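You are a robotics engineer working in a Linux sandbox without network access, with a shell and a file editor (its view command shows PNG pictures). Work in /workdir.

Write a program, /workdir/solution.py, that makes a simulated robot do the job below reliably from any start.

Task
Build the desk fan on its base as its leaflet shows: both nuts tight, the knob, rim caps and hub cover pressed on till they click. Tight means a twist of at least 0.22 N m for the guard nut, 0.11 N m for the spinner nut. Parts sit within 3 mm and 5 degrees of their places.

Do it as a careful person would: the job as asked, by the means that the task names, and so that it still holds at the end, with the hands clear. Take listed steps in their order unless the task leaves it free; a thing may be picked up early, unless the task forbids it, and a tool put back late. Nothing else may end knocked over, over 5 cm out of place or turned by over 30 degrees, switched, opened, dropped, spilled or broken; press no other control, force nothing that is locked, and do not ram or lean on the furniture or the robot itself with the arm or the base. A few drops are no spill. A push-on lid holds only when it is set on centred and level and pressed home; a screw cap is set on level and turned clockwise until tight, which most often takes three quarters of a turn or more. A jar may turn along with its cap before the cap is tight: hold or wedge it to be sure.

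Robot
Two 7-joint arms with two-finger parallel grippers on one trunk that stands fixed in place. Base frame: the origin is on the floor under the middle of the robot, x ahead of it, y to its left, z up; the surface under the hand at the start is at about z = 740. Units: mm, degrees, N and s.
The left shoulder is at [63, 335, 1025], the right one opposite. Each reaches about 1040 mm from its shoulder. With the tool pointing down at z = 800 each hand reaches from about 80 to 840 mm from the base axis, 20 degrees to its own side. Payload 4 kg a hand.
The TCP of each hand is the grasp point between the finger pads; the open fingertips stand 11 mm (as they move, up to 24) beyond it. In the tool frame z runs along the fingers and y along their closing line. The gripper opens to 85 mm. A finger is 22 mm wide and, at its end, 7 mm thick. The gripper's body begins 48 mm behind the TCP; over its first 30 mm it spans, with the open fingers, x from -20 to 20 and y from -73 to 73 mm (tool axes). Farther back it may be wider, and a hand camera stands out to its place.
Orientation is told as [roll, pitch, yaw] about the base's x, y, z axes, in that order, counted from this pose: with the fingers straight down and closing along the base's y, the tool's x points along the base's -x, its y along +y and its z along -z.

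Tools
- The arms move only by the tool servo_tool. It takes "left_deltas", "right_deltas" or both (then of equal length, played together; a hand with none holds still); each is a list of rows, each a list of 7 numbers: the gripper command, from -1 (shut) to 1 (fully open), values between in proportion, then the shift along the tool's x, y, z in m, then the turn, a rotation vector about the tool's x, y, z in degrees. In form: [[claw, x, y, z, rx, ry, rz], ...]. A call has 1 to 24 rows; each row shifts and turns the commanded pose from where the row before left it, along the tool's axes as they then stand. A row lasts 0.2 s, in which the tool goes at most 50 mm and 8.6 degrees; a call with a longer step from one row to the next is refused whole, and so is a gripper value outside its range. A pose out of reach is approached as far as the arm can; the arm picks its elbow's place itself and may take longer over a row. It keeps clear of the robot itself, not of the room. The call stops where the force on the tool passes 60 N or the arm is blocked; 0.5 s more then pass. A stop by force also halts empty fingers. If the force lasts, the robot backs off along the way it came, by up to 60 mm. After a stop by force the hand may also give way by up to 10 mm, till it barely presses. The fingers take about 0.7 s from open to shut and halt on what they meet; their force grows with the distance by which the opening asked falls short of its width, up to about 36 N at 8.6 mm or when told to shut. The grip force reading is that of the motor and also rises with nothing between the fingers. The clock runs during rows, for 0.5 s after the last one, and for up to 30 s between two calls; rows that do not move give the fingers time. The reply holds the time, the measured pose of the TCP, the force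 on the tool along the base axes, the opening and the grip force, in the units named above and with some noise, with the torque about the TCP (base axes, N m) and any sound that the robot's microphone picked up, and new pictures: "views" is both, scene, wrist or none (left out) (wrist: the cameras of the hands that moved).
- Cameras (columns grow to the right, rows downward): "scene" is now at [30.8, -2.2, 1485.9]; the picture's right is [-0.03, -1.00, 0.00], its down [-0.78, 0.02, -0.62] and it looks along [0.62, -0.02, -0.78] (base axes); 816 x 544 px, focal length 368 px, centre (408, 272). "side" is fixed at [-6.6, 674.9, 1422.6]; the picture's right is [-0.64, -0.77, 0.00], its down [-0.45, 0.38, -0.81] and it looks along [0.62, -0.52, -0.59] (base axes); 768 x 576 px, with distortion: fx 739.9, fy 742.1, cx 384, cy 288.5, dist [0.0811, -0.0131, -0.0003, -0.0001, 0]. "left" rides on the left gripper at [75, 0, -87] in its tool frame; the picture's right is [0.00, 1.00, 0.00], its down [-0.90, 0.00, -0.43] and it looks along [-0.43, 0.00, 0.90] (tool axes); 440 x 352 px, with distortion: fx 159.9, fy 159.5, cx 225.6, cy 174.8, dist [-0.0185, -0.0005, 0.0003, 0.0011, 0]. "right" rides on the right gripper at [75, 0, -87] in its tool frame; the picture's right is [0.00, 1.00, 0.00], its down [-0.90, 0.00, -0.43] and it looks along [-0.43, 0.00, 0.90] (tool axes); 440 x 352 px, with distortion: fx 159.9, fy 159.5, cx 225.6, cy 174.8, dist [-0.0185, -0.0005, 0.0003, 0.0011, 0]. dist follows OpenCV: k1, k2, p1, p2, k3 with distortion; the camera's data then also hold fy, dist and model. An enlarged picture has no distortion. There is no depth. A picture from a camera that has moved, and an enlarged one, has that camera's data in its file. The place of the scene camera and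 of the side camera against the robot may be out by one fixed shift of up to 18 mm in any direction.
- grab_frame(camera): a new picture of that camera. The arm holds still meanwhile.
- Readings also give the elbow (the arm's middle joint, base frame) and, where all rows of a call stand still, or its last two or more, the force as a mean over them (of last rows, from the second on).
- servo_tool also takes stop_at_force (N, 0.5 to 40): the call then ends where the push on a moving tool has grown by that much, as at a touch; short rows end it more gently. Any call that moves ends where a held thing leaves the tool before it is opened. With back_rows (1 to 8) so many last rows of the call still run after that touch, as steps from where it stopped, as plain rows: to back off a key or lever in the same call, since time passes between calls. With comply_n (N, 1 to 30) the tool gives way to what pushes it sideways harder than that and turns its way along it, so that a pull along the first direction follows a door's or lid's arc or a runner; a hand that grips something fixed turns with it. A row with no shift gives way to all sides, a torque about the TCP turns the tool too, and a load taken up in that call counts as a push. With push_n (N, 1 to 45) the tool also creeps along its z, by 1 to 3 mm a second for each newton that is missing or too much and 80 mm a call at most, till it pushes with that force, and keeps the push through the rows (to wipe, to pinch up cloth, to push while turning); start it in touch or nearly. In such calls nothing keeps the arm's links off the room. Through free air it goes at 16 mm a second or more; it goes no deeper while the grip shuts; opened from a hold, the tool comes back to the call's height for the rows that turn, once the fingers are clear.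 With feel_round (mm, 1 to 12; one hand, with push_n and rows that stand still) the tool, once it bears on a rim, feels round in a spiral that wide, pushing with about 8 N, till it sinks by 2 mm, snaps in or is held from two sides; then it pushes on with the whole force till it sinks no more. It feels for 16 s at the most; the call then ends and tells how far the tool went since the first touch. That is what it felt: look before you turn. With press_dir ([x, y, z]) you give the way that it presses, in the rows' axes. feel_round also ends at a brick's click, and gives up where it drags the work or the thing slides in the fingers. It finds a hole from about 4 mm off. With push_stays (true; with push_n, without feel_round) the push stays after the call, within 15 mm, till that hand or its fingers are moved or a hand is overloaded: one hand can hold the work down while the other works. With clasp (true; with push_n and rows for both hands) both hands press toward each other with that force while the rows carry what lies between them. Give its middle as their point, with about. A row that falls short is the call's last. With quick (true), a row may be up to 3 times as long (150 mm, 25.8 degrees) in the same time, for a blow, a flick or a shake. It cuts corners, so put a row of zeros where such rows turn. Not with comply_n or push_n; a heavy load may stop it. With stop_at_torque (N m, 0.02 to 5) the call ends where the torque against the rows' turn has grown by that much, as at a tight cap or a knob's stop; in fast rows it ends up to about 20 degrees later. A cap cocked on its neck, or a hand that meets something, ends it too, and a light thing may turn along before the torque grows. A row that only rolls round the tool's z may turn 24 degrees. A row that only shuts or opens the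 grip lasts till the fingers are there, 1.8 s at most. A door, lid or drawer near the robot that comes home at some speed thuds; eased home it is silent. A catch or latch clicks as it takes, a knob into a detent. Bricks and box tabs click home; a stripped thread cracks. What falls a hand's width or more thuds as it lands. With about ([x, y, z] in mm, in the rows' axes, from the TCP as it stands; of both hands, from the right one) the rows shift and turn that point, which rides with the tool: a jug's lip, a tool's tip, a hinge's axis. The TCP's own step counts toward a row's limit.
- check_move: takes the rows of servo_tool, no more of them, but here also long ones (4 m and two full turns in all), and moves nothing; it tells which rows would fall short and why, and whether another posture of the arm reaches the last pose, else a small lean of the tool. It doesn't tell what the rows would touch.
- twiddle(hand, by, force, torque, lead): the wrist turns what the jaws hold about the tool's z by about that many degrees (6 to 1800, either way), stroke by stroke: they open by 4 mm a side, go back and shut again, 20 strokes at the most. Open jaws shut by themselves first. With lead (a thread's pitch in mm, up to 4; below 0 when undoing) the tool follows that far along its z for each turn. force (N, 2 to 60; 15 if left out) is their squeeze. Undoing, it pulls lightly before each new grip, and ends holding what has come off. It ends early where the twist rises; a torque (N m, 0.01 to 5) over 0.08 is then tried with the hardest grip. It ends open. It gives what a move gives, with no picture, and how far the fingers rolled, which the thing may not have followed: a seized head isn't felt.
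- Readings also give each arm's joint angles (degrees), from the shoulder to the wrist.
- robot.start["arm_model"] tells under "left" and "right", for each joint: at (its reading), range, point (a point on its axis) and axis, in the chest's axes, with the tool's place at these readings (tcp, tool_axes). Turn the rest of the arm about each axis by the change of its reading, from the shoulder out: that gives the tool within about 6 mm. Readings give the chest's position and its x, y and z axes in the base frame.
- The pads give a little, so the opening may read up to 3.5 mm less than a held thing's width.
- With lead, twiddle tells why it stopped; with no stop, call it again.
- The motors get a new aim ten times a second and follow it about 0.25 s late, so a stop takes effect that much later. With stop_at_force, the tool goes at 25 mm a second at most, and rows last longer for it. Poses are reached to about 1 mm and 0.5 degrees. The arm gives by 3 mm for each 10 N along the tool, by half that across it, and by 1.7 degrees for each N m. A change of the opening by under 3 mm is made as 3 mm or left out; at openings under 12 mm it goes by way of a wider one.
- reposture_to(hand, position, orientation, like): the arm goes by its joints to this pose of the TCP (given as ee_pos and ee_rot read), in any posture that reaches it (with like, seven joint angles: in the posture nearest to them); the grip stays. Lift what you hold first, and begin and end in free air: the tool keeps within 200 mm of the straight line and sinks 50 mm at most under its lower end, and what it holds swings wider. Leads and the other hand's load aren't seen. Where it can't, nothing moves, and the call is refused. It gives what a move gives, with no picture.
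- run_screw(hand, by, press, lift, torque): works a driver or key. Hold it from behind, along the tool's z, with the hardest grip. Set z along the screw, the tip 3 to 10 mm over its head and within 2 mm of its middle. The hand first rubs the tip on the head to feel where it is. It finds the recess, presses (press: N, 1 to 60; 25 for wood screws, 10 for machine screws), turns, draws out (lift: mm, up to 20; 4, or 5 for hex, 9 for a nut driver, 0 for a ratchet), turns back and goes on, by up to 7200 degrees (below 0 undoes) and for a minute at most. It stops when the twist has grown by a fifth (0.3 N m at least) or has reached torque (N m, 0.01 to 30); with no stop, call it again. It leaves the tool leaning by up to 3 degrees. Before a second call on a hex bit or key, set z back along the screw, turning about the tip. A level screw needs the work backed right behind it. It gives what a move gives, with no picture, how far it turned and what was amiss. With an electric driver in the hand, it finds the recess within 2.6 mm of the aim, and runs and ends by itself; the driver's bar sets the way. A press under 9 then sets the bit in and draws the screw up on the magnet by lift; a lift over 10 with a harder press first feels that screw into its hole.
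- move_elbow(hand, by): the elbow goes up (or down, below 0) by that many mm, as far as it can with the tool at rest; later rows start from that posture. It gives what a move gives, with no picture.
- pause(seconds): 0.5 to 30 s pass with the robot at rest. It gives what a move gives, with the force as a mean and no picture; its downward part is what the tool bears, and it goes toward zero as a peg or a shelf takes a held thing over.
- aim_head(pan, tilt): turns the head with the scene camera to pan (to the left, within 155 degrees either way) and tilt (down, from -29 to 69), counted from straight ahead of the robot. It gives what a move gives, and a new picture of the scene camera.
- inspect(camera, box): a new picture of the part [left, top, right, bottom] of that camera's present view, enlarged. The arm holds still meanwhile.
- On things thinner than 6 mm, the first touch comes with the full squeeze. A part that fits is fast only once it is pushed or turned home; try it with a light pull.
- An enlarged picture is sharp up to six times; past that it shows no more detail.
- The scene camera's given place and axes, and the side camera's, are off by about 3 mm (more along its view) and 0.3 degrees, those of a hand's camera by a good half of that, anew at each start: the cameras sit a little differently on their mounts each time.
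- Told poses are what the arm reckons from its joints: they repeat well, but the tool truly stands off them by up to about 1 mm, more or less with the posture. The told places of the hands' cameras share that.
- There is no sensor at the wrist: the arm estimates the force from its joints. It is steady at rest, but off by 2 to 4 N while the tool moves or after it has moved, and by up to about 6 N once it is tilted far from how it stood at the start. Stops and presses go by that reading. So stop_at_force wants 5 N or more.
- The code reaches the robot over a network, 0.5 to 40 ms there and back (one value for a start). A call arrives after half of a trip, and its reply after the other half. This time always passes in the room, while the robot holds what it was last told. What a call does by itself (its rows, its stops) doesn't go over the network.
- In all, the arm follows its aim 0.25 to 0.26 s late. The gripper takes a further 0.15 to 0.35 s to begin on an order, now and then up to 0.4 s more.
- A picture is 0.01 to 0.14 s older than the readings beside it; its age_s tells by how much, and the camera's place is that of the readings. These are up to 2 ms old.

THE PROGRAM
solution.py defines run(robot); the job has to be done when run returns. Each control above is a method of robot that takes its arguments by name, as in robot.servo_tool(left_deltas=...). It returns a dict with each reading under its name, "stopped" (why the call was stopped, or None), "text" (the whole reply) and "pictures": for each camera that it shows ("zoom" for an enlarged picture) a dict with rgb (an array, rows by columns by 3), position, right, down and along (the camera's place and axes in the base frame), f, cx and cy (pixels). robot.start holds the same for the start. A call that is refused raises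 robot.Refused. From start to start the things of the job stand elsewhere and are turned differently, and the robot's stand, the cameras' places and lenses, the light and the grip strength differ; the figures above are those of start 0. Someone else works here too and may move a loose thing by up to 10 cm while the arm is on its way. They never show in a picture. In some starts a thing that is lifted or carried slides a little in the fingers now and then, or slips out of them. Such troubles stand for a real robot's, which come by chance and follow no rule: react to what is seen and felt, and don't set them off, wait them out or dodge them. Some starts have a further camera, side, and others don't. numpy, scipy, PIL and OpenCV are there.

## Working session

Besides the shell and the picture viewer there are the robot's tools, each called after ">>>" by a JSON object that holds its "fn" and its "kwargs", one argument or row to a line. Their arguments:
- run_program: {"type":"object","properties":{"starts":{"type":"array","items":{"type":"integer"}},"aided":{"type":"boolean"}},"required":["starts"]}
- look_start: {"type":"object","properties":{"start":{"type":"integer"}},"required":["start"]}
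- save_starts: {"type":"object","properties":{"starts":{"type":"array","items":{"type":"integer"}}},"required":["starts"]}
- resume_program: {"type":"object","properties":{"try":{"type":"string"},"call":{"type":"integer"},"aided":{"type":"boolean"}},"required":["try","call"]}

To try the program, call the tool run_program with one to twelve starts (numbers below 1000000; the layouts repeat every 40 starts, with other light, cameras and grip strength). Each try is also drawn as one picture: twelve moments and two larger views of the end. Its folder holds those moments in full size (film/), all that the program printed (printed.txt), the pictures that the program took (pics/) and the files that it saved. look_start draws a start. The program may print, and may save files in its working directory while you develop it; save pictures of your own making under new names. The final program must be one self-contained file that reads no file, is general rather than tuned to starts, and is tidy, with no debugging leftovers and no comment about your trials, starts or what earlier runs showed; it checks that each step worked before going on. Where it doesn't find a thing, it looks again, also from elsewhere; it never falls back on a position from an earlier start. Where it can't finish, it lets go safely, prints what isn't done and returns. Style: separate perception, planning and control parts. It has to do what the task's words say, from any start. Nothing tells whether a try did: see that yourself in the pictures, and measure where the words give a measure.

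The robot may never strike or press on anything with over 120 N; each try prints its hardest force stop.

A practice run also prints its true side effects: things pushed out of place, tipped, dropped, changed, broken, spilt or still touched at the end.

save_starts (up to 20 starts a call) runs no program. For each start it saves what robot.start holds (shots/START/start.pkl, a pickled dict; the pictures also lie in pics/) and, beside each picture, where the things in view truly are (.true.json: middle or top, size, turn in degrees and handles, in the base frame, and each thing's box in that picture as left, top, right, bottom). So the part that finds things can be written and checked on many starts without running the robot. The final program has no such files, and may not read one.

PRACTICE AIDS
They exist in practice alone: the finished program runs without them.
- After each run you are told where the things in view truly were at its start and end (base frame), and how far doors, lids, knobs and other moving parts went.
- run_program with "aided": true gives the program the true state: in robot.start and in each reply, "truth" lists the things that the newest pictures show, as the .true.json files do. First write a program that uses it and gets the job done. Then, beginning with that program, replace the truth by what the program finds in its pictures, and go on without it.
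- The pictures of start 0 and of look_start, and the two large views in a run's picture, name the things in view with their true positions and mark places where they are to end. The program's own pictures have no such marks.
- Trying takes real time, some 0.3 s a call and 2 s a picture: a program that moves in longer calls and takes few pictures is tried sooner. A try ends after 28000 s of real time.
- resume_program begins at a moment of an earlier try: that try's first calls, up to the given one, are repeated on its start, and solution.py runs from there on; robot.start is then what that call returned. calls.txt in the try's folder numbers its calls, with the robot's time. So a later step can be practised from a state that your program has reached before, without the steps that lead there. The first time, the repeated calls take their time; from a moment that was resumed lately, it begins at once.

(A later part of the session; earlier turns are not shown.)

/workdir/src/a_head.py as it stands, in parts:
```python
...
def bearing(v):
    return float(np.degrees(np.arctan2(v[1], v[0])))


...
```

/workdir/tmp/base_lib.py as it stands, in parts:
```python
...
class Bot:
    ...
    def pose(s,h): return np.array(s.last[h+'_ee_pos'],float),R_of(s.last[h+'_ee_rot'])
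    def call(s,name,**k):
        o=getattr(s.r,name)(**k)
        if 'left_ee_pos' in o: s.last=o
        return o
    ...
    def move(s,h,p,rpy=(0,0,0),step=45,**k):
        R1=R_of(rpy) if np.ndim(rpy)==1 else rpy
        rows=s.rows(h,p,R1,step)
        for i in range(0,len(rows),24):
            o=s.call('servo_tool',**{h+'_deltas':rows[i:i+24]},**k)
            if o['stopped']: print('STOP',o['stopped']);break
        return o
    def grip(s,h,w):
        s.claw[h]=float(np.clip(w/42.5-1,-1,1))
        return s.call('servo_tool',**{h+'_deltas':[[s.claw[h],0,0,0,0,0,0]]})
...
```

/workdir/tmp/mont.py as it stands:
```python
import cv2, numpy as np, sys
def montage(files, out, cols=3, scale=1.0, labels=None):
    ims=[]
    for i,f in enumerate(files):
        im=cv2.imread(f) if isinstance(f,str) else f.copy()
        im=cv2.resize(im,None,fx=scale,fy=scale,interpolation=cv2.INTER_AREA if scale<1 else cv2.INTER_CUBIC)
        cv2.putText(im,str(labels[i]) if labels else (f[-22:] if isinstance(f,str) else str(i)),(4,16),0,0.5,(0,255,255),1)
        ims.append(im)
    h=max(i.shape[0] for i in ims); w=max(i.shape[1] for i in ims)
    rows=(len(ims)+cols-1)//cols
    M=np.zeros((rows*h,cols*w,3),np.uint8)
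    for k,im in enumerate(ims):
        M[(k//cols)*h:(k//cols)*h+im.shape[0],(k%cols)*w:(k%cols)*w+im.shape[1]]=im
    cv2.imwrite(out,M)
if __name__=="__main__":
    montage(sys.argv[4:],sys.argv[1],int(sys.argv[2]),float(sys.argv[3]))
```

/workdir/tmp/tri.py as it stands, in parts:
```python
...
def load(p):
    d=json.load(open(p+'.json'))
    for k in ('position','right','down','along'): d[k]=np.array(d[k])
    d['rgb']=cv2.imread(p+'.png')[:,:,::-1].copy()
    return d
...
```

View /workdir/tmp/m.png

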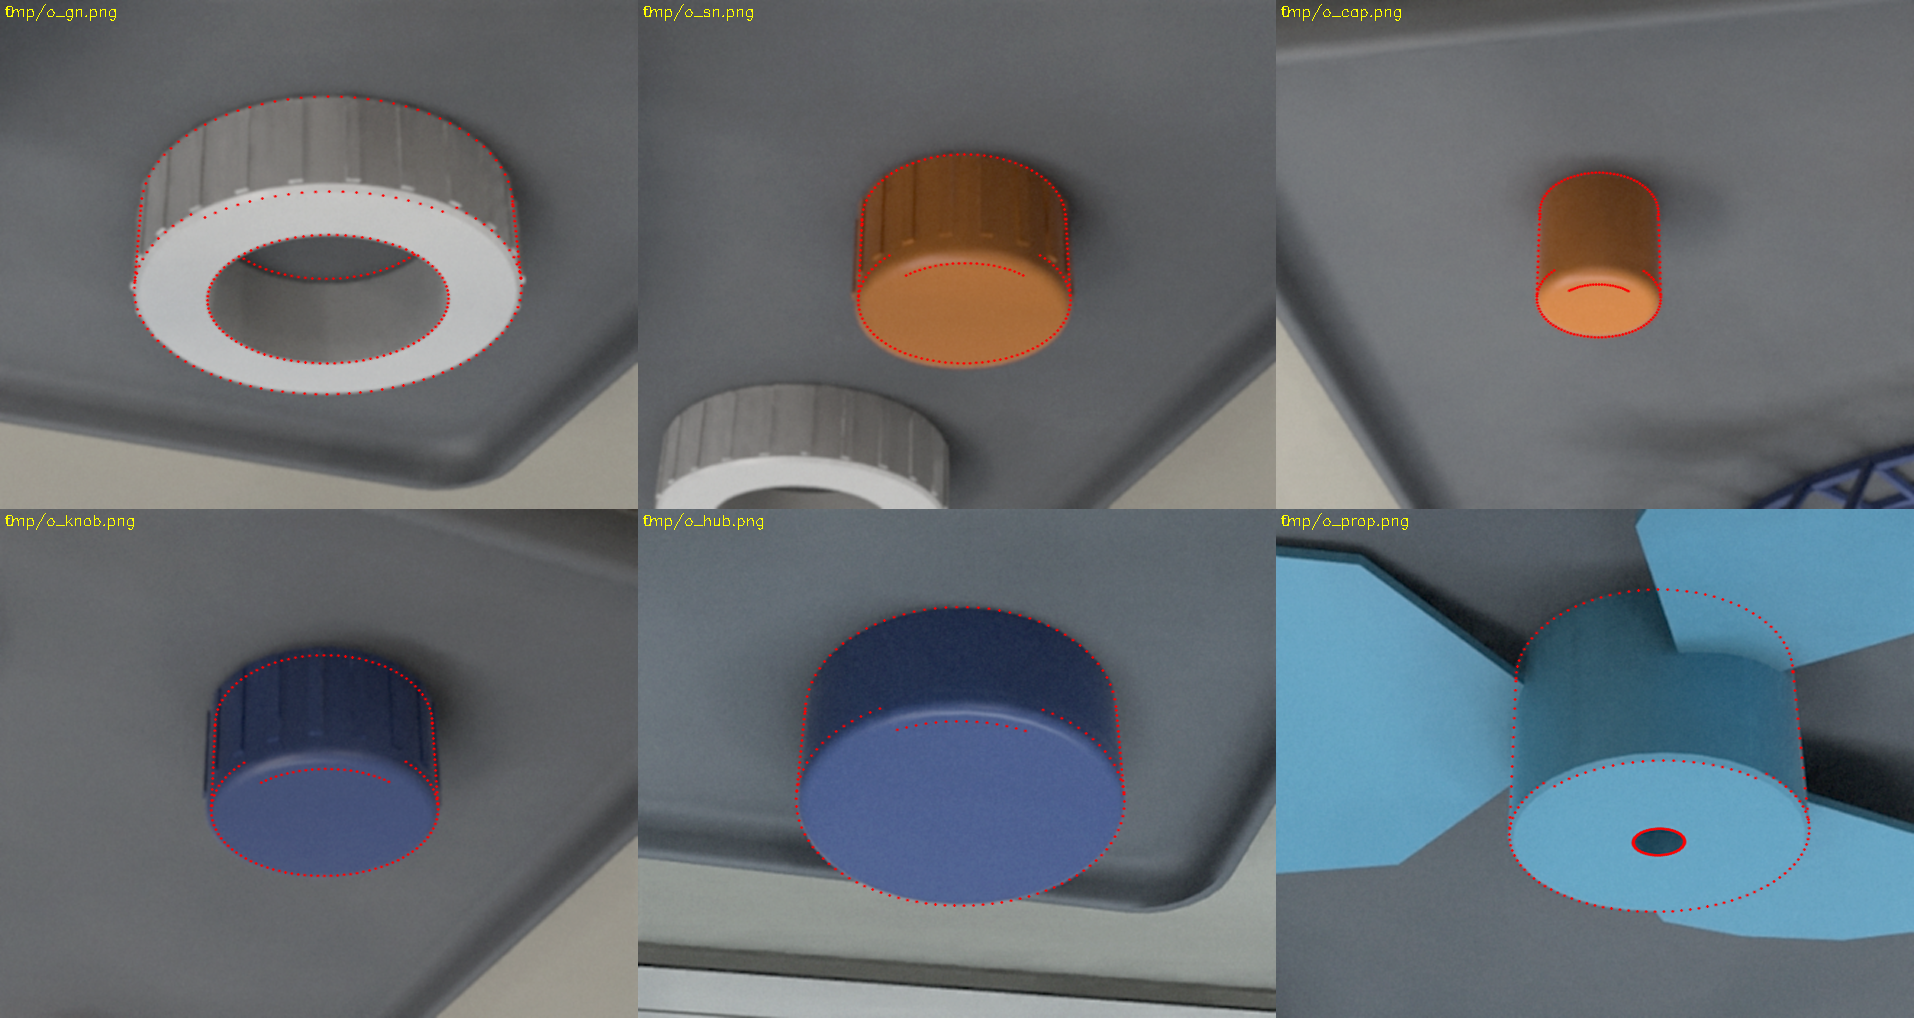

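```bash
cd /workdir
cat > tmp/e4.py <<'E'
def run(robot):
    b=Bot(robot)
    b.move('right',[350,-450,1050])
    h='left'
    def rep(tag,P,rpy,o):
        print(tag,o['clock'],np.round(np.array(o[h+'_ee_pos'])-P,1),np.round(np.array(o[h+'_ee_rot'])-rpy,1),o[h+'_wrist_force'],o[h+'_wrist_torque'],o['stopped'])
    def raw(rows,**k): return b.call('servo_tool',left_deltas=rows,**k)
    for P,rpy in [([630,63,960],(0,0,60)),([420,200,800],(0,0,30)),([700,250,900],(0,0,120))]:
        P=np.array(P,float)
        rep('move',P,rpy,b.move(h,P,rpy))
        rep('pause',P,rpy,b.call('pause',seconds=1))
        rep('zero',P,rpy,raw([[1,0,0,0,0,0,0]]*2))
        for i in range(4): rep('corr',P,rpy,b.move(h,P,rpy))
        rep('pause',P,rpy,b.call('pause',seconds=1))
        rep('down',P-[0,0,20],rpy,b.move(h,P-[0,0,20],rpy,step=4))
        rep('down',P-[0,0,30],rpy,b.move(h,P-[0,0,30],rpy,step=2,stop_at_force=6))
        rep('up',P,rpy,b.move(h,P,rpy))
        for i in range(4): rep('x+.3',P,rpy,raw([[1,0.0003,0,0,0,0,0]]))
    b.move(h,[420,200,800],(0,0,30))
    for w in (60,40,20,8,0):
        o=b.grip(h,w); print(w,o['clock'],o['left_gripper_width'],o['left_grip_force'])
        robot.inspect(camera='left',box=[110,140,340,324])
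    o=b.move(h,[420,200,750],(0,0,30),step=3,stop_at_force=6); print(o['text'])
    o=b.call('pause',seconds=1); print(o['text'][:300])
    b.move(h,[420,200,800],(0,0,30))
    for w in (15,28,46,85):
        o=b.grip(h,w)
        o=b.move(h,[420,200,745],(0,0,30),step=3,stop_at_force=6); print(w,o['left_gripper_width'],o['left_ee_pos'],o['left_wrist_force'],o['stopped'])
        b.move(h,[420,200,780],(0,0,30))
E
cat tmp/base_lib.py tmp/e4.py > solution.py
```

```text
(no output)
```

>>> {"fn": "run_program", "kwargs": {
  "starts": [0]
}}

```text
start 0: the program ran to its end; ended at 93 s after 82 calls; force stops 0; side effects: none; picture: runs/006_start0/film.png
truly, at the start (base frame, mm): desk fan base middle [599.0, 59.0, 818.0], turned -82.0 degrees; pegged fan guard middle [623.0, 307.0, 770.0], turned -82.0 degrees; fan propeller middle [545.0, -171.0, 757.0], turned -91.0 degrees; domed fan guard middle [640.0, -323.0, 767.0], turned -91.0 degrees; guard nut middle [657.0, 453.0, 750.0], turned -82.0 degrees; spinner nut middle [587.0, 443.0, 751.0], turned -82.0 degrees; rim cap middle [480.0, 371.0, 751.0], turned -82.0 degrees; rim cap middle [487.0, 322.0, 751.0], turned -82.0 degrees; rim cap middle [495.0, 273.0, 751.0], turned -82.0 degrees; rim cap middle [502.0, 223.0, 751.0], turned -82.0 degrees; hub cover middle [711.0, -127.0, 752.0], turned -105.0 degrees; fan speed knob middle [474.0, 429.0, 752.0], turned 113.0 degrees; fan nuts tray middle [587.0, 342.0, 745.0], turned -82.0 degrees; fan blade tray middle [599.0, -250.0, 745.0], turned -91.0 degrees; teal t-shirt middle [864.0, 193.0, 788.0], its own corners (two of the hem, then the upper outer ends) [[770.0, 184.0, 749.0], [874.0, 212.0, 746.0], [783.0, 64.0, 756.0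], [795.0, 252.0, 745.0]], the middle of its top edge [974.0, 160.0, 749.0], 12% lying open; laundry tub middle [872.0, 170.0, 782.0], turned -90.0 degrees
truly, at the end (base frame, mm): desk fan base middle [599.0, 59.0, 818.0], turned -82.0 degrees; pegged fan guard middle [623.0, 307.0, 770.0], turned -82.0 degrees; fan propeller middle [545.0, -171.0, 757.0], turned -91.0 degrees; domed fan guard middle [640.0, -323.0, 767.0], turned -91.0 degrees; guard nut middle [657.0, 453.0, 750.0], turned -82.0 degrees; spinner nut middle [587.0, 443.0, 751.0], turned -82.0 degrees; rim cap middle [480.0, 371.0, 751.0], turned -82.0 degrees; rim cap middle [487.0, 322.0, 751.0], turned -82.0 degrees; rim cap middle [495.0, 273.0, 751.0], turned -82.0 degrees; rim cap middle [502.0, 223.0, 751.0], turned -82.0 degrees; hub cover middle [711.0, -127.0, 752.0], turned -105.0 degrees; fan speed knob middle [474.0, 429.0, 752.0], turned 113.0 degrees; fan nuts tray middle [587.0, 342.0, 745.0], turned -82.0 degrees; stock card middle [90.0, -567.0, 851.0], turned -176.0 degrees; fan blade tray middle [599.0, -250.0, 745.0], turned -91.0 degrees; teal t-shirt middle [864.0, 193.0, 788.0], its own corners (two of the hem, then the upper outer ends) [[770.0, 184.0, 749.0], [874.0, 212.0, 746.0], [783.0, 64.0, 756.0], [795.0, 252.0, 745.0]], the middle of its top edge [974.0, 160.0, 749.0], 12% lying open
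 97.8, -156.1]
left_elbow: [235.0, -53.0, 1036.0]
right_ee_pos: [350.5, -449.0, 1050.2]
right_ee_rot: [0.0, -0.1, -0.1]
right_wrist_force: [0.3, 0.1, 1.0]
right_wrist_torque: [-0.06, 0.2, -0.14]
right_gripper_width: 85.2
right_grip_force: 0.1
right_joint angles: [-91.8, 23.2, -93.4, 102.8, 23.6, 79.4, 173.5]
right_elbow: [43.0, -489.0, 1414.0]
left joints allow a turn about the tool's z of: [360.0, -20.0]
chest position: [0.1, -0.0, 1024.7]
chest axes: [[1.0, 0.0, 0.0], [0.0, 1.0, 0.0], [0.0, 0.0, 1.0]]
head pan, tilt: [-1.5, 51.5]
stopped in row 14 (left hand): the force on the tool changed by as much as was asked; the commanded pose now lies on the row's line, as far along as the tool got
clock: 74.6
left_ee_pos: [419.8, 199.9, 764.4]
left_ee_rot: [0.0, -0.3, 30.2]
left_wrist_force: [1.1, -1.3, 1.5]
left_mean force: [1.22, -1.39, 1.56]
left_wrist_torque: [0.04, 0.27, 0.21]
left_gripper_width: 0.0
left_grip_force: 28.8
left_joint angles: [67.3, 87.6, 100.8, 120.6, -82.5, 97.8, -156.1]
STOP stopped in row 14 (left hand): the force on the tool changed by as much as was asked; the commanded pose now lies on the row's line, as far along as the tool got
15 14.9 [419.9, 199.4, 764.7] [0.6, -0.6, 2.4] stopped in row 14 (left hand): the force on the tool changed by as much as was asked; the commanded pose now lies on the row's line, as far along as the tool got
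STOP stopped in row 7 (left hand): the force on the tool changed by as much as was asked; the commanded pose now lies on the row's line, as far along as the tool got
28 27.9 [420.5, 200.3, 764.2] [0.0, -0.2, 3.5] stopped in row 7 (left hand): the force on the tool changed by as much as was asked; the commanded pose now lies on the row's line, as far along as the tool got
STOP stopped in row 8 (left hand): the force on the tool changed by as much as was asked; the commanded pose now lies on the row's line, as far along as the tool got
46 45.9 [419.6, 200.2, 762.2] [0.4, -0.3, 3.1] stopped in row 8 (left hand): the force on the tool changed by as much as was asked; the commanded pose now lies on the row's line, as far along as the tool got
STOP stopped in row 12 (left hand): the force on the tool changed by as much as was asked; the commanded pose now lies on the row's line, as far along as the tool got
85 84.9 [420.3, 199.9, 751.6] [0.0, 0.3, 4.2] stopped in row 12 (left hand): the force on the tool changed by as much as was asked; the commanded pose now lies on the row's line, as far along as the tool got
```

```bash
cd /workdir; R=$(ls -d runs/* | tail -1); head -48 $R/printed.txt;  python3 tmp/mont.py tmp/m.png 5 0.9 $R/pics/*zoom.png
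```

```text
move 7.6 [-52.  139.5  23.5] [ -0.2  -0.2 -30.9] [1.9, -0.2, 1.1] [0.09, 0.28, 0.02] None
pause 9.1 [-52.  139.6  23.5] [ -0.1  -0.2 -30.9] [1.9, -0.1, 1.1] [0.07, 0.28, 0.01] None
zero 10.8 [-50.9 139.7  23.2] [ -0.1  -0.2 -30.9] [1.5, 0.2, 1.0] [-0.12, 0.2, 0.06] None
corr 11.5 [-51.5 138.2  23.8] [ -0.1  -0.2 -30.9] [1.2, 0.2, 0.8] [0.07, 0.12, -0.03] None
corr 12.3 [-52.3 138.1  22.1] [ -0.2  -0.3 -30.4] [1.1, -0.4, 1.7] [0.13, 0.2, 0.18] None
corr 13.0 [-52.3 137.1  22.1] [ -0.1  -0.2 -30.4] [1.1, -0.7, 1.6] [0.15, 0.23, 0.11] None
corr 13.7 [-52.4 137.4  21.3] [ -0.5  -0.7 -30.3] [1.4, -0.1, 1.0] [-0.06, 0.24, 0.17] None
pause 15.3 [-52.3 137.2  21.4] [ -0.4  -0.7 -30.4] [1.3, -0.1, 1.0] [-0.06, 0.23, 0.18] None
down 16.9 [-54.4 134.4  39. ] [ -0.9  -0.4 -29.9] [1.7, 0.2, 0.5] [0.03, 0.29, 0.22] None
down 21.4 [-59.9 129.4  42.4] [ -1.3  -1.3 -29.3] [1.7, -0.1, 0.9] [-0.01, 0.27, 0.15] None
up 22.2 [-59.9 129.2  12.6] [ -1.4  -1.3 -29.3] [1.7, -0.2, 0.8] [-0.01, 0.28, 0.15] None
x+.3 22.9 [-59.9 129.2  12.6] [ -1.4  -1.3 -29.3] [1.7, -0.2, 0.7] [0.0, 0.27, 0.16] None
x+.3 23.6 [-59.9 129.3  12.6] [ -1.4  -1.3 -29.3] [1.6, -0.2, 0.8] [-0.01, 0.27, 0.16] None
x+.3 24.4 [-59.9 129.2  12.6] [ -1.4  -1.3 -29.3] [1.6, -0.1, 0.8] [-0.02, 0.27, 0.16] None
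x+.3 25.1 [-60.7 128.2  12.6] [ -1.4  -1.3 -29.3] [1.6, -0.3, -0.3] [0.16, 0.47, 0.06] None
move 26.8 [-0.5 -1.  -0.1] [-0.3 -0.1  0.4] [1.9, -0.2, 1.7] [0.22, 0.35, 0.18] None
pause 28.4 [ 0.  -1.   0.2] [-0.3  0.   0.4] [1.6, -0.1, 1.5] [0.14, 0.33, 0.16] None
zero 29.3 [ 0.  -1.   0.1] [-0.3  0.   0.4] [1.6, 0.0, 1.6] [0.14, 0.33, 0.17] None
corr 30.0 [ 0.  -0.1  0.2] [-0.3  0.  -0.1] [0.9, 0.2, 1.1] [0.01, 0.07, 0.11] None
corr 30.8 [ 0.  -0.2 -0.7] [ 0.4  0.2 -0.1] [0.9, 0.4, 1.1] [-0.02, 0.05, 0.05] None
corr 31.5 [0.  0.7 0.1] [ 0.2 -0.3 -0.1] [0.4, 0.3, 0.5] [-0.04, -0.08, 0.07] None
corr 32.2 [-0.1 -0.2  0.1] [-0.3  0.   0. ] [0.3, 0.3, 0.3] [0.08, 0.12, 0.18] None
pause 33.8 [ 0.  -0.2  0.1] [-0.3  0.  -0.1] [0.3, 0.2, 0.4] [0.09, 0.13, 0.18] None
down 35.5 [-0.1 -0.4  0.3] [-0.2  0.1  0.4] [0.9, 2.1, 3.4] [-0.38, 0.19, 0.19] None
down 37.2 [-0.2  0.2  0. ] [ 0.2 -0.2 -0.1] [2.2, 0.2, 2.2] [0.0, 0.37, 0.23] None
up 38.0 [0.9 0.  0.5] [-0.1  0.4 -0.1] [-0.3, -0.7, -1.0] [0.11, 0.02, 0.01] None
x+.3 38.7 [-0.2  0.1  0.3] [ 0.   0.5 -0.1] [0.3, -0.7, -0.7] [0.11, 0.03, 0.05] None
x+.3 39.4 [-0.1  0.1  0.3] [0.  0.5 0. ] [0.3, -0.7, -0.8] [0.1, 0.04, 0.06] None
x+.3 40.2 [-0.1  0.1  0.3] [0.  0.5 0. ] [0.4, -0.7, -0.8] [0.12, 0.06, 0.06] None
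x+.3 40.9 [-0.1  0.1  0.3] [0.  0.5 0. ] [0.5, -0.7, -0.8] [0.11, 0.06, 0.06] None
move 42.9 [-225.7  -40.3  -79.9] [  0.    0.3 -72.2] [0.0, -1.0, 0.8] [0.13, -0.06, 0.25] None
pause 44.4 [-225.8  -40.4  -79.8] [  0.    0.3 -72.3] [0.0, -0.9, 0.8] [0.13, -0.06, 0.24] None
zero 45.3 [-225.8  -40.4  -79.8] [  0.    0.3 -72.3] [-0.1, -0.9, 0.7] [0.13, -0.08, 0.24] None
corr 46.0 [-225.8  -40.4  -79.8] [  0.    0.3 -72.3] [0.0, -1.0, 0.8] [0.14, -0.06, 0.23] None
corr 46.8 [-225.8  -40.4  -79.8] [  0.    0.3 -72.3] [-0.1, -1.0, 0.8] [0.14, -0.07, 0.23] None
corr 47.5 [-225.8  -40.4  -79.8] [  0.    0.3 -72.3] [0.0, -0.9, 0.8] [0.14, -0.07, 0.24] None
corr 48.3 [-225.8  -40.4  -79.8] [  0.    0.3 -72.3] [0.0, -1.0, 0.7] [0.14, -0.06, 0.24] None
pause 49.8 [-225.8  -40.4  -79.8] [  0.    0.3 -72.3] [0.1, -1.0, 0.8] [0.14, -0.05, 0.23] None
down 52.0 [-225.8  -40.4  -59.8] [  0.    0.3 -72.3] [0.0, -0.9, 0.6] [0.13, -0.06, 0.24] None
down 58.1 [-223.7  -35.3  -41.6] [ -0.4   1.  -70.8] [0.4, -0.7, 0.1] [0.13, 0.01, -0.02] None
up 58.8 [-222.8  -34.3  -71.8] [ -0.4   1.  -70.8] [0.6, -0.7, 0.6] [0.15, -0.1, 0.03] None
x+.3 59.6 [-222.9  -34.4  -71.7] [ -0.4   1.  -70.8] [0.6, -0.7, 0.6] [0.14, -0.1, 0.02] None
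x+.3 60.3 [-223.7  -34.6  -71.5] [ -0.4   1.  -70.8] [0.5, -0.7, 0.6] [0.07, 0.01, 0.11] None
x+.3 61.0 [-223.9  -35.3  -71.5] [ -0.4   1.  -70.8] [0.0, -0.1, 0.2] [-0.02, 0.13, 0.07] None
x+.3 61.8 [-223.9  -35.2  -71.5] [ -0.4   1.  -70.8] [0.1, 0.1, 0.3] [-0.05, 0.14, 0.08] None
60 64.2 60.5 0.2
40 65.6 40.3 0.0
20 67.2 20.5 0.0
```

View /workdir/tmp/m.png

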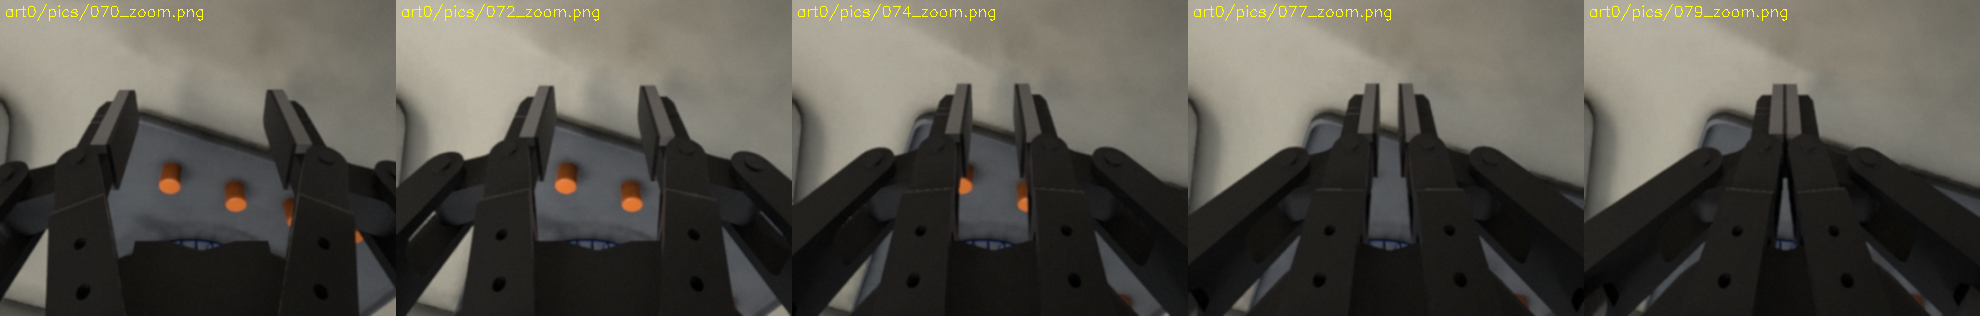

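```bash
cd /workdir
python3 - <<'E'
import json,glob,numpy as np
for i in range(40):
    T={}
    for f in glob.glob(f'shots/{i}/pics/*.true.json'):
        for t in json.load(open(f))['things']: T[t['name']]=t
    b=T['desk fan base']; a=np.radians(b['yaw']); s=np.array(b['centre'][:2])+31*np.array([-np.sin(a),np.cos(a)])
    L=np.array([63,335]);R=np.array([63,-335]); d=lambda n,S:np.linalg.norm(np.array(T[n]['centre'][:2])-S)
    print(f"{i}:shaft L{np.linalg.norm(s-L):.0f} R{np.linalg.norm(s-R):.0f} gn{d('guard nut',L):.0f} dome{d('domed fan guard',R):.0f} hub{d('hub cover',R):.0f}",end=' | ' if i%3<2 else '\n')
E
cat > tmp/e5.py <<'E'
def run(robot):
    b=Bot(robot); h='left'
    b.move('right',[350,-450,1050],(0,0,-90))
    def raw(rows,**k): return b.call('servo_tool',left_deltas=rows,**k)
    b.move(h,[530,335,1000],(0,0,-120))
    o=b.move(h,[430,0,900],(0,0,-140)); print(o['left_joint angles'],o['left_elbow'],o['right_elbow'],o['right_joint angles'])
    p0,Ra=b.pose(h); c=np.zeros(3)
    def rep(o):
        p,R=b.pose(h); print(np.round(c,1),np.round(Ra.T@(p-p0)-c,1),np.round(Rot.from_matrix(Ra.T@R).as_rotvec(degrees=True),1),o['left_joint angles'])
    for d in [[.3,0,0]]*9+[[-.3,0,0]]*6+[[0,0,3]]*10+[[0,0,-30],[0,0,30]]*3:
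        c+=d; rep(raw([[1,*(np.array(d)/1000),0,0,0]]))
    for P in ([550,50,900],[450,400,800],[700,400,850],[600,100,950],[400,-50,900]):
        o=b.move(h,P,(0,0,-120)); print(P,o['left_ee_pos'],o['left_joint angles'],o['left_elbow'])
E
cat tmp/base_lib.py tmp/e5.py > solution.py
```

```text
0:shaft L628 R693 gn606 dome577 hub681 | 1:shaft L636 R707 gn608 dome601 hub471 | 2:shaft L719 R738 gn684 dome622 hub494
3:shaft L724 R698 gn733 dome679 hub526 | 4:shaft L653 R728 gn618 dome573 hub446 | 5:shaft L671 R679 gn698 dome672 hub558
6:shaft L668 R703 gn684 dome646 hub514 | 7:shaft L623 R687 gn639 dome590 hub448 | 8:shaft L569 R637 gn621 dome599 hub430
9:shaft L801 R769 gn726 dome673 hub538 | 10:shaft L642 R682 gn616 dome576 hub438 | 11:shaft L514 R617 gn606 dome591 hub447
12:shaft L595 R688 gn639 dome583 hub452 | 13:shaft L689 R709 gn718 dome674 hub734 | 14:shaft L672 R698 gn634 dome589 hub402
15:shaft L674 R691 gn656 dome635 hub663 | 16:shaft L638 R726 gn624 dome575 hub454 | 17:shaft L681 R599 gn636 dome599 hub493
18:shaft L716 R652 gn686 dome638 hub490 | 19:shaft L561 R578 gn594 dome583 hub432 | 20:shaft L693 R627 gn654 dome622 hub615
21:shaft L711 R723 gn654 dome636 hub503 | 22:shaft L720 R630 gn636 dome581 hub645 | 23:shaft L631 R603 gn603 dome586 hub460
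24:shaft L764 R686 gn686 dome664 hub710 | 25:shaft L613 R660 gn594 dome579 hub451 | 26:shaft L671 R692 gn673 dome633 hub501
27:shaft L775 R700 gn702 dome697 hub535 | 28:shaft L602 R679 gn639 dome586 hub434 | 29:shaft L796 R773 gn717 dome673 hub714
30:shaft L706 R717 gn678 dome638 hub676 | 31:shaft L742 R705 gn669 dome649 hub722 | 32:shaft L605 R671 gn606 dome580 hub432
33:shaft L744 R721 gn726 dome686 hub751 | 34:shaft L626 R656 gn684 dome636 hub492 | 35:shaft L735 R751 gn700 dome679 hub762
36:shaft L667 R728 gn639 dome579 hub420 | 37:shaft L712 R699 gn683 dome620 hub497 | 38:shaft L699 R662 gn633 dome590 hub452
39:shaft L719 R616 gn613 dome586 hub653 | 
```

>>> {"fn": "run_program", "kwargs": {
  "starts": [12]
}}

```text
start 12: the program ran to its end; ended at 32 s after 39 calls; force stops 0; side effects: none; picture: runs/007_start12/film.png
truly, at the start (base frame, mm): desk fan base middle [574.0, 90.0, 818.0], turned -91.0 degrees; pegged fan guard middle [641.0, 285.0, 770.0], turned -90.0 degrees; fan propeller middle [554.0, -122.0, 757.0], turned -94.0 degrees; domed fan guard middle [643.0, -278.0, 767.0], turned -94.0 degrees; guard nut middle [696.0, 425.0, 750.0], turned -90.0 degrees; spinner nut middle [626.0, 425.0, 751.0], turned -90.0 degrees; rim cap middle [509.0, 370.0, 751.0], turned -90.0 degrees; rim cap middle [509.0, 320.0, 751.0], turned -90.0 degrees; rim cap middle [509.0, 270.0, 751.0], turned -90.0 degrees; rim cap middle [509.0, 220.0, 751.0], turned -90.0 degrees; hub cover middle [515.0, -322.0, 752.0], turned -82.0 degrees; fan speed knob middle [458.0, 494.0, 748.0], turned -136.0 degrees; fan nuts tray middle [611.0, 325.0, 745.0], turned -90.0 degrees; fan blade tray middle [604.0, -203.0, 745.0], turned -94.0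 degrees
truly, at the end (base frame, mm): desk fan base middle [574.0, 90.0, 818.0], turned -91.0 degrees; pegged fan guard middle [641.0, 285.0, 770.0], turned -90.0 degrees; fan propeller middle [554.0, -122.0, 757.0], turned -94.0 degrees; domed fan guard middle [643.0, -278.0, 767.0], turned -94.0 degrees; guard nut middle [696.0, 425.0, 750.0], turned -90.0 degrees; spinner nut middle [626.0, 425.0, 751.0], turned -90.0 degrees; rim cap middle [509.0, 370.0, 751.0], turned -90.0 degrees; rim cap middle [509.0, 320.0, 751.0], turned -90.0 degrees; rim cap middle [509.0, 270.0, 751.0], turned -90.0 degrees; rim cap middle [509.0, 220.0, 751.0], turned -90.0 degrees; hub cover middle [515.0, -322.0, 752.0], turned -82.0 degrees; fan speed knob middle [458.0, 494.0, 748.0], turned -136.0 degrees; fan nuts tray middle [611.0, 325.0, 745.0], turned -90.0 degrees; stock card middle [90.0, -567.0, 851.0], turned -176.0 degrees; fan blade tray middle [604.0, -203.0, 745.0], turned -94.0 degrees; teal t-shirt middle [864.0, 193.0, 788.0], its own corners (two of the hem, then the upper outer ends) [[770.0, 184.0, 749.0], [874.0, 212.0, 746.0], [783.0, 64.0, 756.0], [795.0, 252.0, 745.0]], the middle of its top edge [974.0, 160.0, 749.0], 12% lying open
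.4, 117.6, 175.7]
[1.8 0.  0. ] [-0.7 -0.6  0.3] [-0.  -0.1 -0. ] [-34.6, 68.6, -119.4, 89.0, 66.4, 117.6, 175.6]
[1.5 0.  0. ] [-0.3 -0.6  0.2] [-0.  -0.1 -0. ] [-34.6, 68.6, -119.4, 89.0, 66.4, 117.6, 175.6]
[1.2 0.  0. ] [ 0.  -0.6  0.2] [-0.  -0.1 -0. ] [-34.6, 68.6, -119.4, 89.0, 66.4, 117.6, 175.6]
[0.9 0.  0. ] [ 0.3 -0.6  0.2] [-0.  -0.1 -0. ] [-34.6, 68.6, -119.4, 89.0, 66.4, 117.6, 175.6]
[0.9 0.  3. ] [-0.2 -0.7  0.8] [-0.  -0.1 -0. ] [-34.7, 68.9, -119.2, 89.4, 66.6, 117.2, 175.4]
[0.9 0.  6. ] [-0.5  0.2  0.7] [-0.  -0.1 -0. ] [-34.7, 69.1, -119.0, 89.7, 66.8, 117.0, 175.4]
[0.9 0.  9. ] [-0.7 -0.1  0.6] [-0.  -0.1 -0. ] [-34.8, 69.4, -118.8, 90.1, 66.9, 116.8, 175.3]
[ 0.9  0.  12. ] [-0.4  0.1  0.2] [0. 0. 0.] [-35.1, 69.1, -118.0, 90.4, 66.6, 115.8, 175.6]
[ 0.9  0.  15. ] [-1.2 -0.4  0.5] [-0.  -0.1 -0. ] [-35.2, 69.4, -117.8, 90.8, 66.7, 115.5, 175.4]
[ 0.9  0.  18. ] [ 0.3 -0.2  0.6] [-0.  -0.1 -0. ] [-35.4, 69.7, -117.7, 91.3, 66.9, 115.3, 175.3]
[ 0.9  0.  21. ] [-0.2 -0.3  0.7] [-0.  -0.1 -0. ] [-35.5, 69.9, -117.5, 91.6, 67.0, 115.0, 175.2]
[ 0.9  0.  24. ] [-0.  -0.4 -0. ] [-0.   0.  -0.1] [-35.9, 69.5, -116.5, 91.9, 66.6, 113.9, 175.5]
[ 0.9  0.  27. ] [-0.1 -0.4 -0. ] [-0.  -0.1 -0. ] [-36.0, 69.8, -116.4, 92.3, 66.8, 113.7, 175.4]
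[ 0.9  0.  30. ] [-0.2 -0.6  0.5] [-0.  -0.1 -0. ] [-36.0, 70.1, -116.1, 92.7, 67.0, 113.4, 175.3]
[0.9 0.  0. ] [-0.2 -0.2 -0.3] [-0.  -0.2 -0.1] [-34.6, 68.7, -119.5, 88.9, 66.5, 117.6, 175.6]
[ 0.9  0.  30. ] [-0.2 -0.6  0.6] [0. 0. 0.] [-35.9, 70.4, -116.5, 92.7, 67.2, 113.8, 175.1]
[0.9 0.  0. ] [-0.2  0.   0.5] [-0.  -0.3 -0.1] [-34.7, 68.7, -119.5, 89.0, 66.5, 117.4, 175.6]
[ 0.9  0.  30. ] [-0.5 -0.5  0.4] [-0.1 -0.2 -0.1] [-35.9, 70.4, -116.6, 92.8, 67.3, 113.7, 175.0]
[0.9 0.  0. ] [-0.3 -0.2 -0. ] [-0.  -0.3 -0.1] [-34.7, 68.7, -119.6, 89.0, 66.5, 117.5, 175.5]
[ 0.9  0.  30. ] [-0.8 -0.6  0.7] [-0.1 -0.2 -0.1] [-35.9, 70.4, -116.6, 92.8, 67.3, 113.7, 174.9]
[550, 50, 900] [488.6, 286.6, 985.7] [-30.8, 74.3, -119.8, 93.0, 71.1, 117.3, 175.4] [399.0, 548.9, 1144.1]
[450, 400, 800] [487.5, 287.6, 983.5] [-31.0, 74.5, -119.8, 93.5, 71.1, 117.1, 175.7] [399.1, 550.9, 1141.9]
[700, 400, 850] [487.8, 287.4, 982.6] [-31.0, 74.6, -119.7, 93.6, 71.2, 117.1, 175.6] [399.1, 550.9, 1141.9]
[600, 100, 950] [487.8, 284.1, 981.6] [-30.6, 74.6, -119.5, 93.6, 71.2, 116.9, 175.8] [400.0, 549.0, 1142.1]
[400, -50, 900] [453.2, 158.2, 950.2] [-12.7, 79.1, -119.8, 97.4, 74.5, 117.3, 175.5] [458.8, 435.1, 1110.1]
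```

```bash
cd /workdir; R=$(ls -d runs/* | tail -1); head -18 $R/printed.txt
```

```text
[-34.4, 68.6, -119.3, 88.8, 66.6, 117.6, 175.7] [372.8, 561.8, 1182.8] [67.1, -337.9, 1445.2] [-20.2, 1.3, 2.6, 104.7, -0.1, 73.7, 112.9]
[0.3 0.  0. ] [-0.3  0.1  0. ] [-0.  -0.1 -0. ] [-34.4, 68.7, -119.3, 88.7, 66.6, 117.6, 175.7]
[0.6 0.  0. ] [-0.6  0.1 -0.1] [-0.  -0.1 -0. ] [-34.4, 68.6, -119.3, 88.7, 66.6, 117.6, 175.7]
[0.9 0.  0. ] [-0.9  0.1 -0.1] [-0.  -0.1 -0. ] [-34.4, 68.6, -119.3, 88.7, 66.6, 117.6, 175.7]
[1.2 0.  0. ] [ 0.1 -0.5  0.3] [-0.  -0.1 -0. ] [-34.6, 68.6, -119.4, 89.0, 66.4, 117.6, 175.6]
[1.5 0.  0. ] [-0.3 -0.6  0.3] [-0.  -0.1 -0. ] [-34.6, 68.6, -119.4, 89.0, 66.4, 117.6, 175.6]
[1.8 0.  0. ] [-0.6 -0.6  0.3] [-0.  -0.1 -0. ] [-34.6, 68.6, -119.4, 89.0, 66.4, 117.6, 175.6]
[2.1 0.  0. ] [ 0.1 -0.1  0.2] [-0.  -0.1 -0. ] [-34.8, 68.6, -119.5, 89.0, 66.4, 117.6, 175.7]
[2.4 0.  0. ] [-0.2 -0.2  0.3] [-0.  -0.1 -0. ] [-34.7, 68.7, -119.5, 89.0, 66.4, 117.6, 175.7]
[2.7 0.  0. ] [-0.5 -0.2  0.3] [-0.  -0.1 -0. ] [-34.7, 68.6, -119.5, 89.0, 66.4, 117.6, 175.7]
[2.4 0.  0. ] [-0.2 -0.2  0.3] [-0.  -0.1 -0. ] [-34.7, 68.6, -119.5, 89.0, 66.4, 117.6, 175.7]
[2.1 0.  0. ] [ 0.1 -0.2  0.3] [-0.  -0.1 -0. ] [-34.7, 68.6, -119.5, 89.0, 66.4, 117.6, 175.7]
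[1.8 0.  0. ] [-0.7 -0.6  0.3] [-0.  -0.1 -0. ] [-34.6, 68.6, -119.4, 89.0, 66.4, 117.6, 175.6]
[1.5 0.  0. ] [-0.3 -0.6  0.2] [-0.  -0.1 -0. ] [-34.6, 68.6, -119.4, 89.0, 66.4, 117.6, 175.6]
[1.2 0.  0. ] [ 0.  -0.6  0.2] [-0.  -0.1 -0. ] [-34.6, 68.6, -119.4, 89.0, 66.4, 117.6, 175.6]
[0.9 0.  0. ] [ 0.3 -0.6  0.2] [-0.  -0.1 -0. ] [-34.6, 68.6, -119.4, 89.0, 66.4, 117.6, 175.6]
[0.9 0.  3. ] [-0.2 -0.7  0.8] [-0.  -0.1 -0. ] [-34.7, 68.9, -119.2, 89.4, 66.6, 117.2, 175.4]
[0.9 0.  6. ] [-0.5  0.2  0.7] [-0.  -0.1 -0. ] [-34.7, 69.1, -119.0, 89.7, 66.8, 117.0, 175.4]
```

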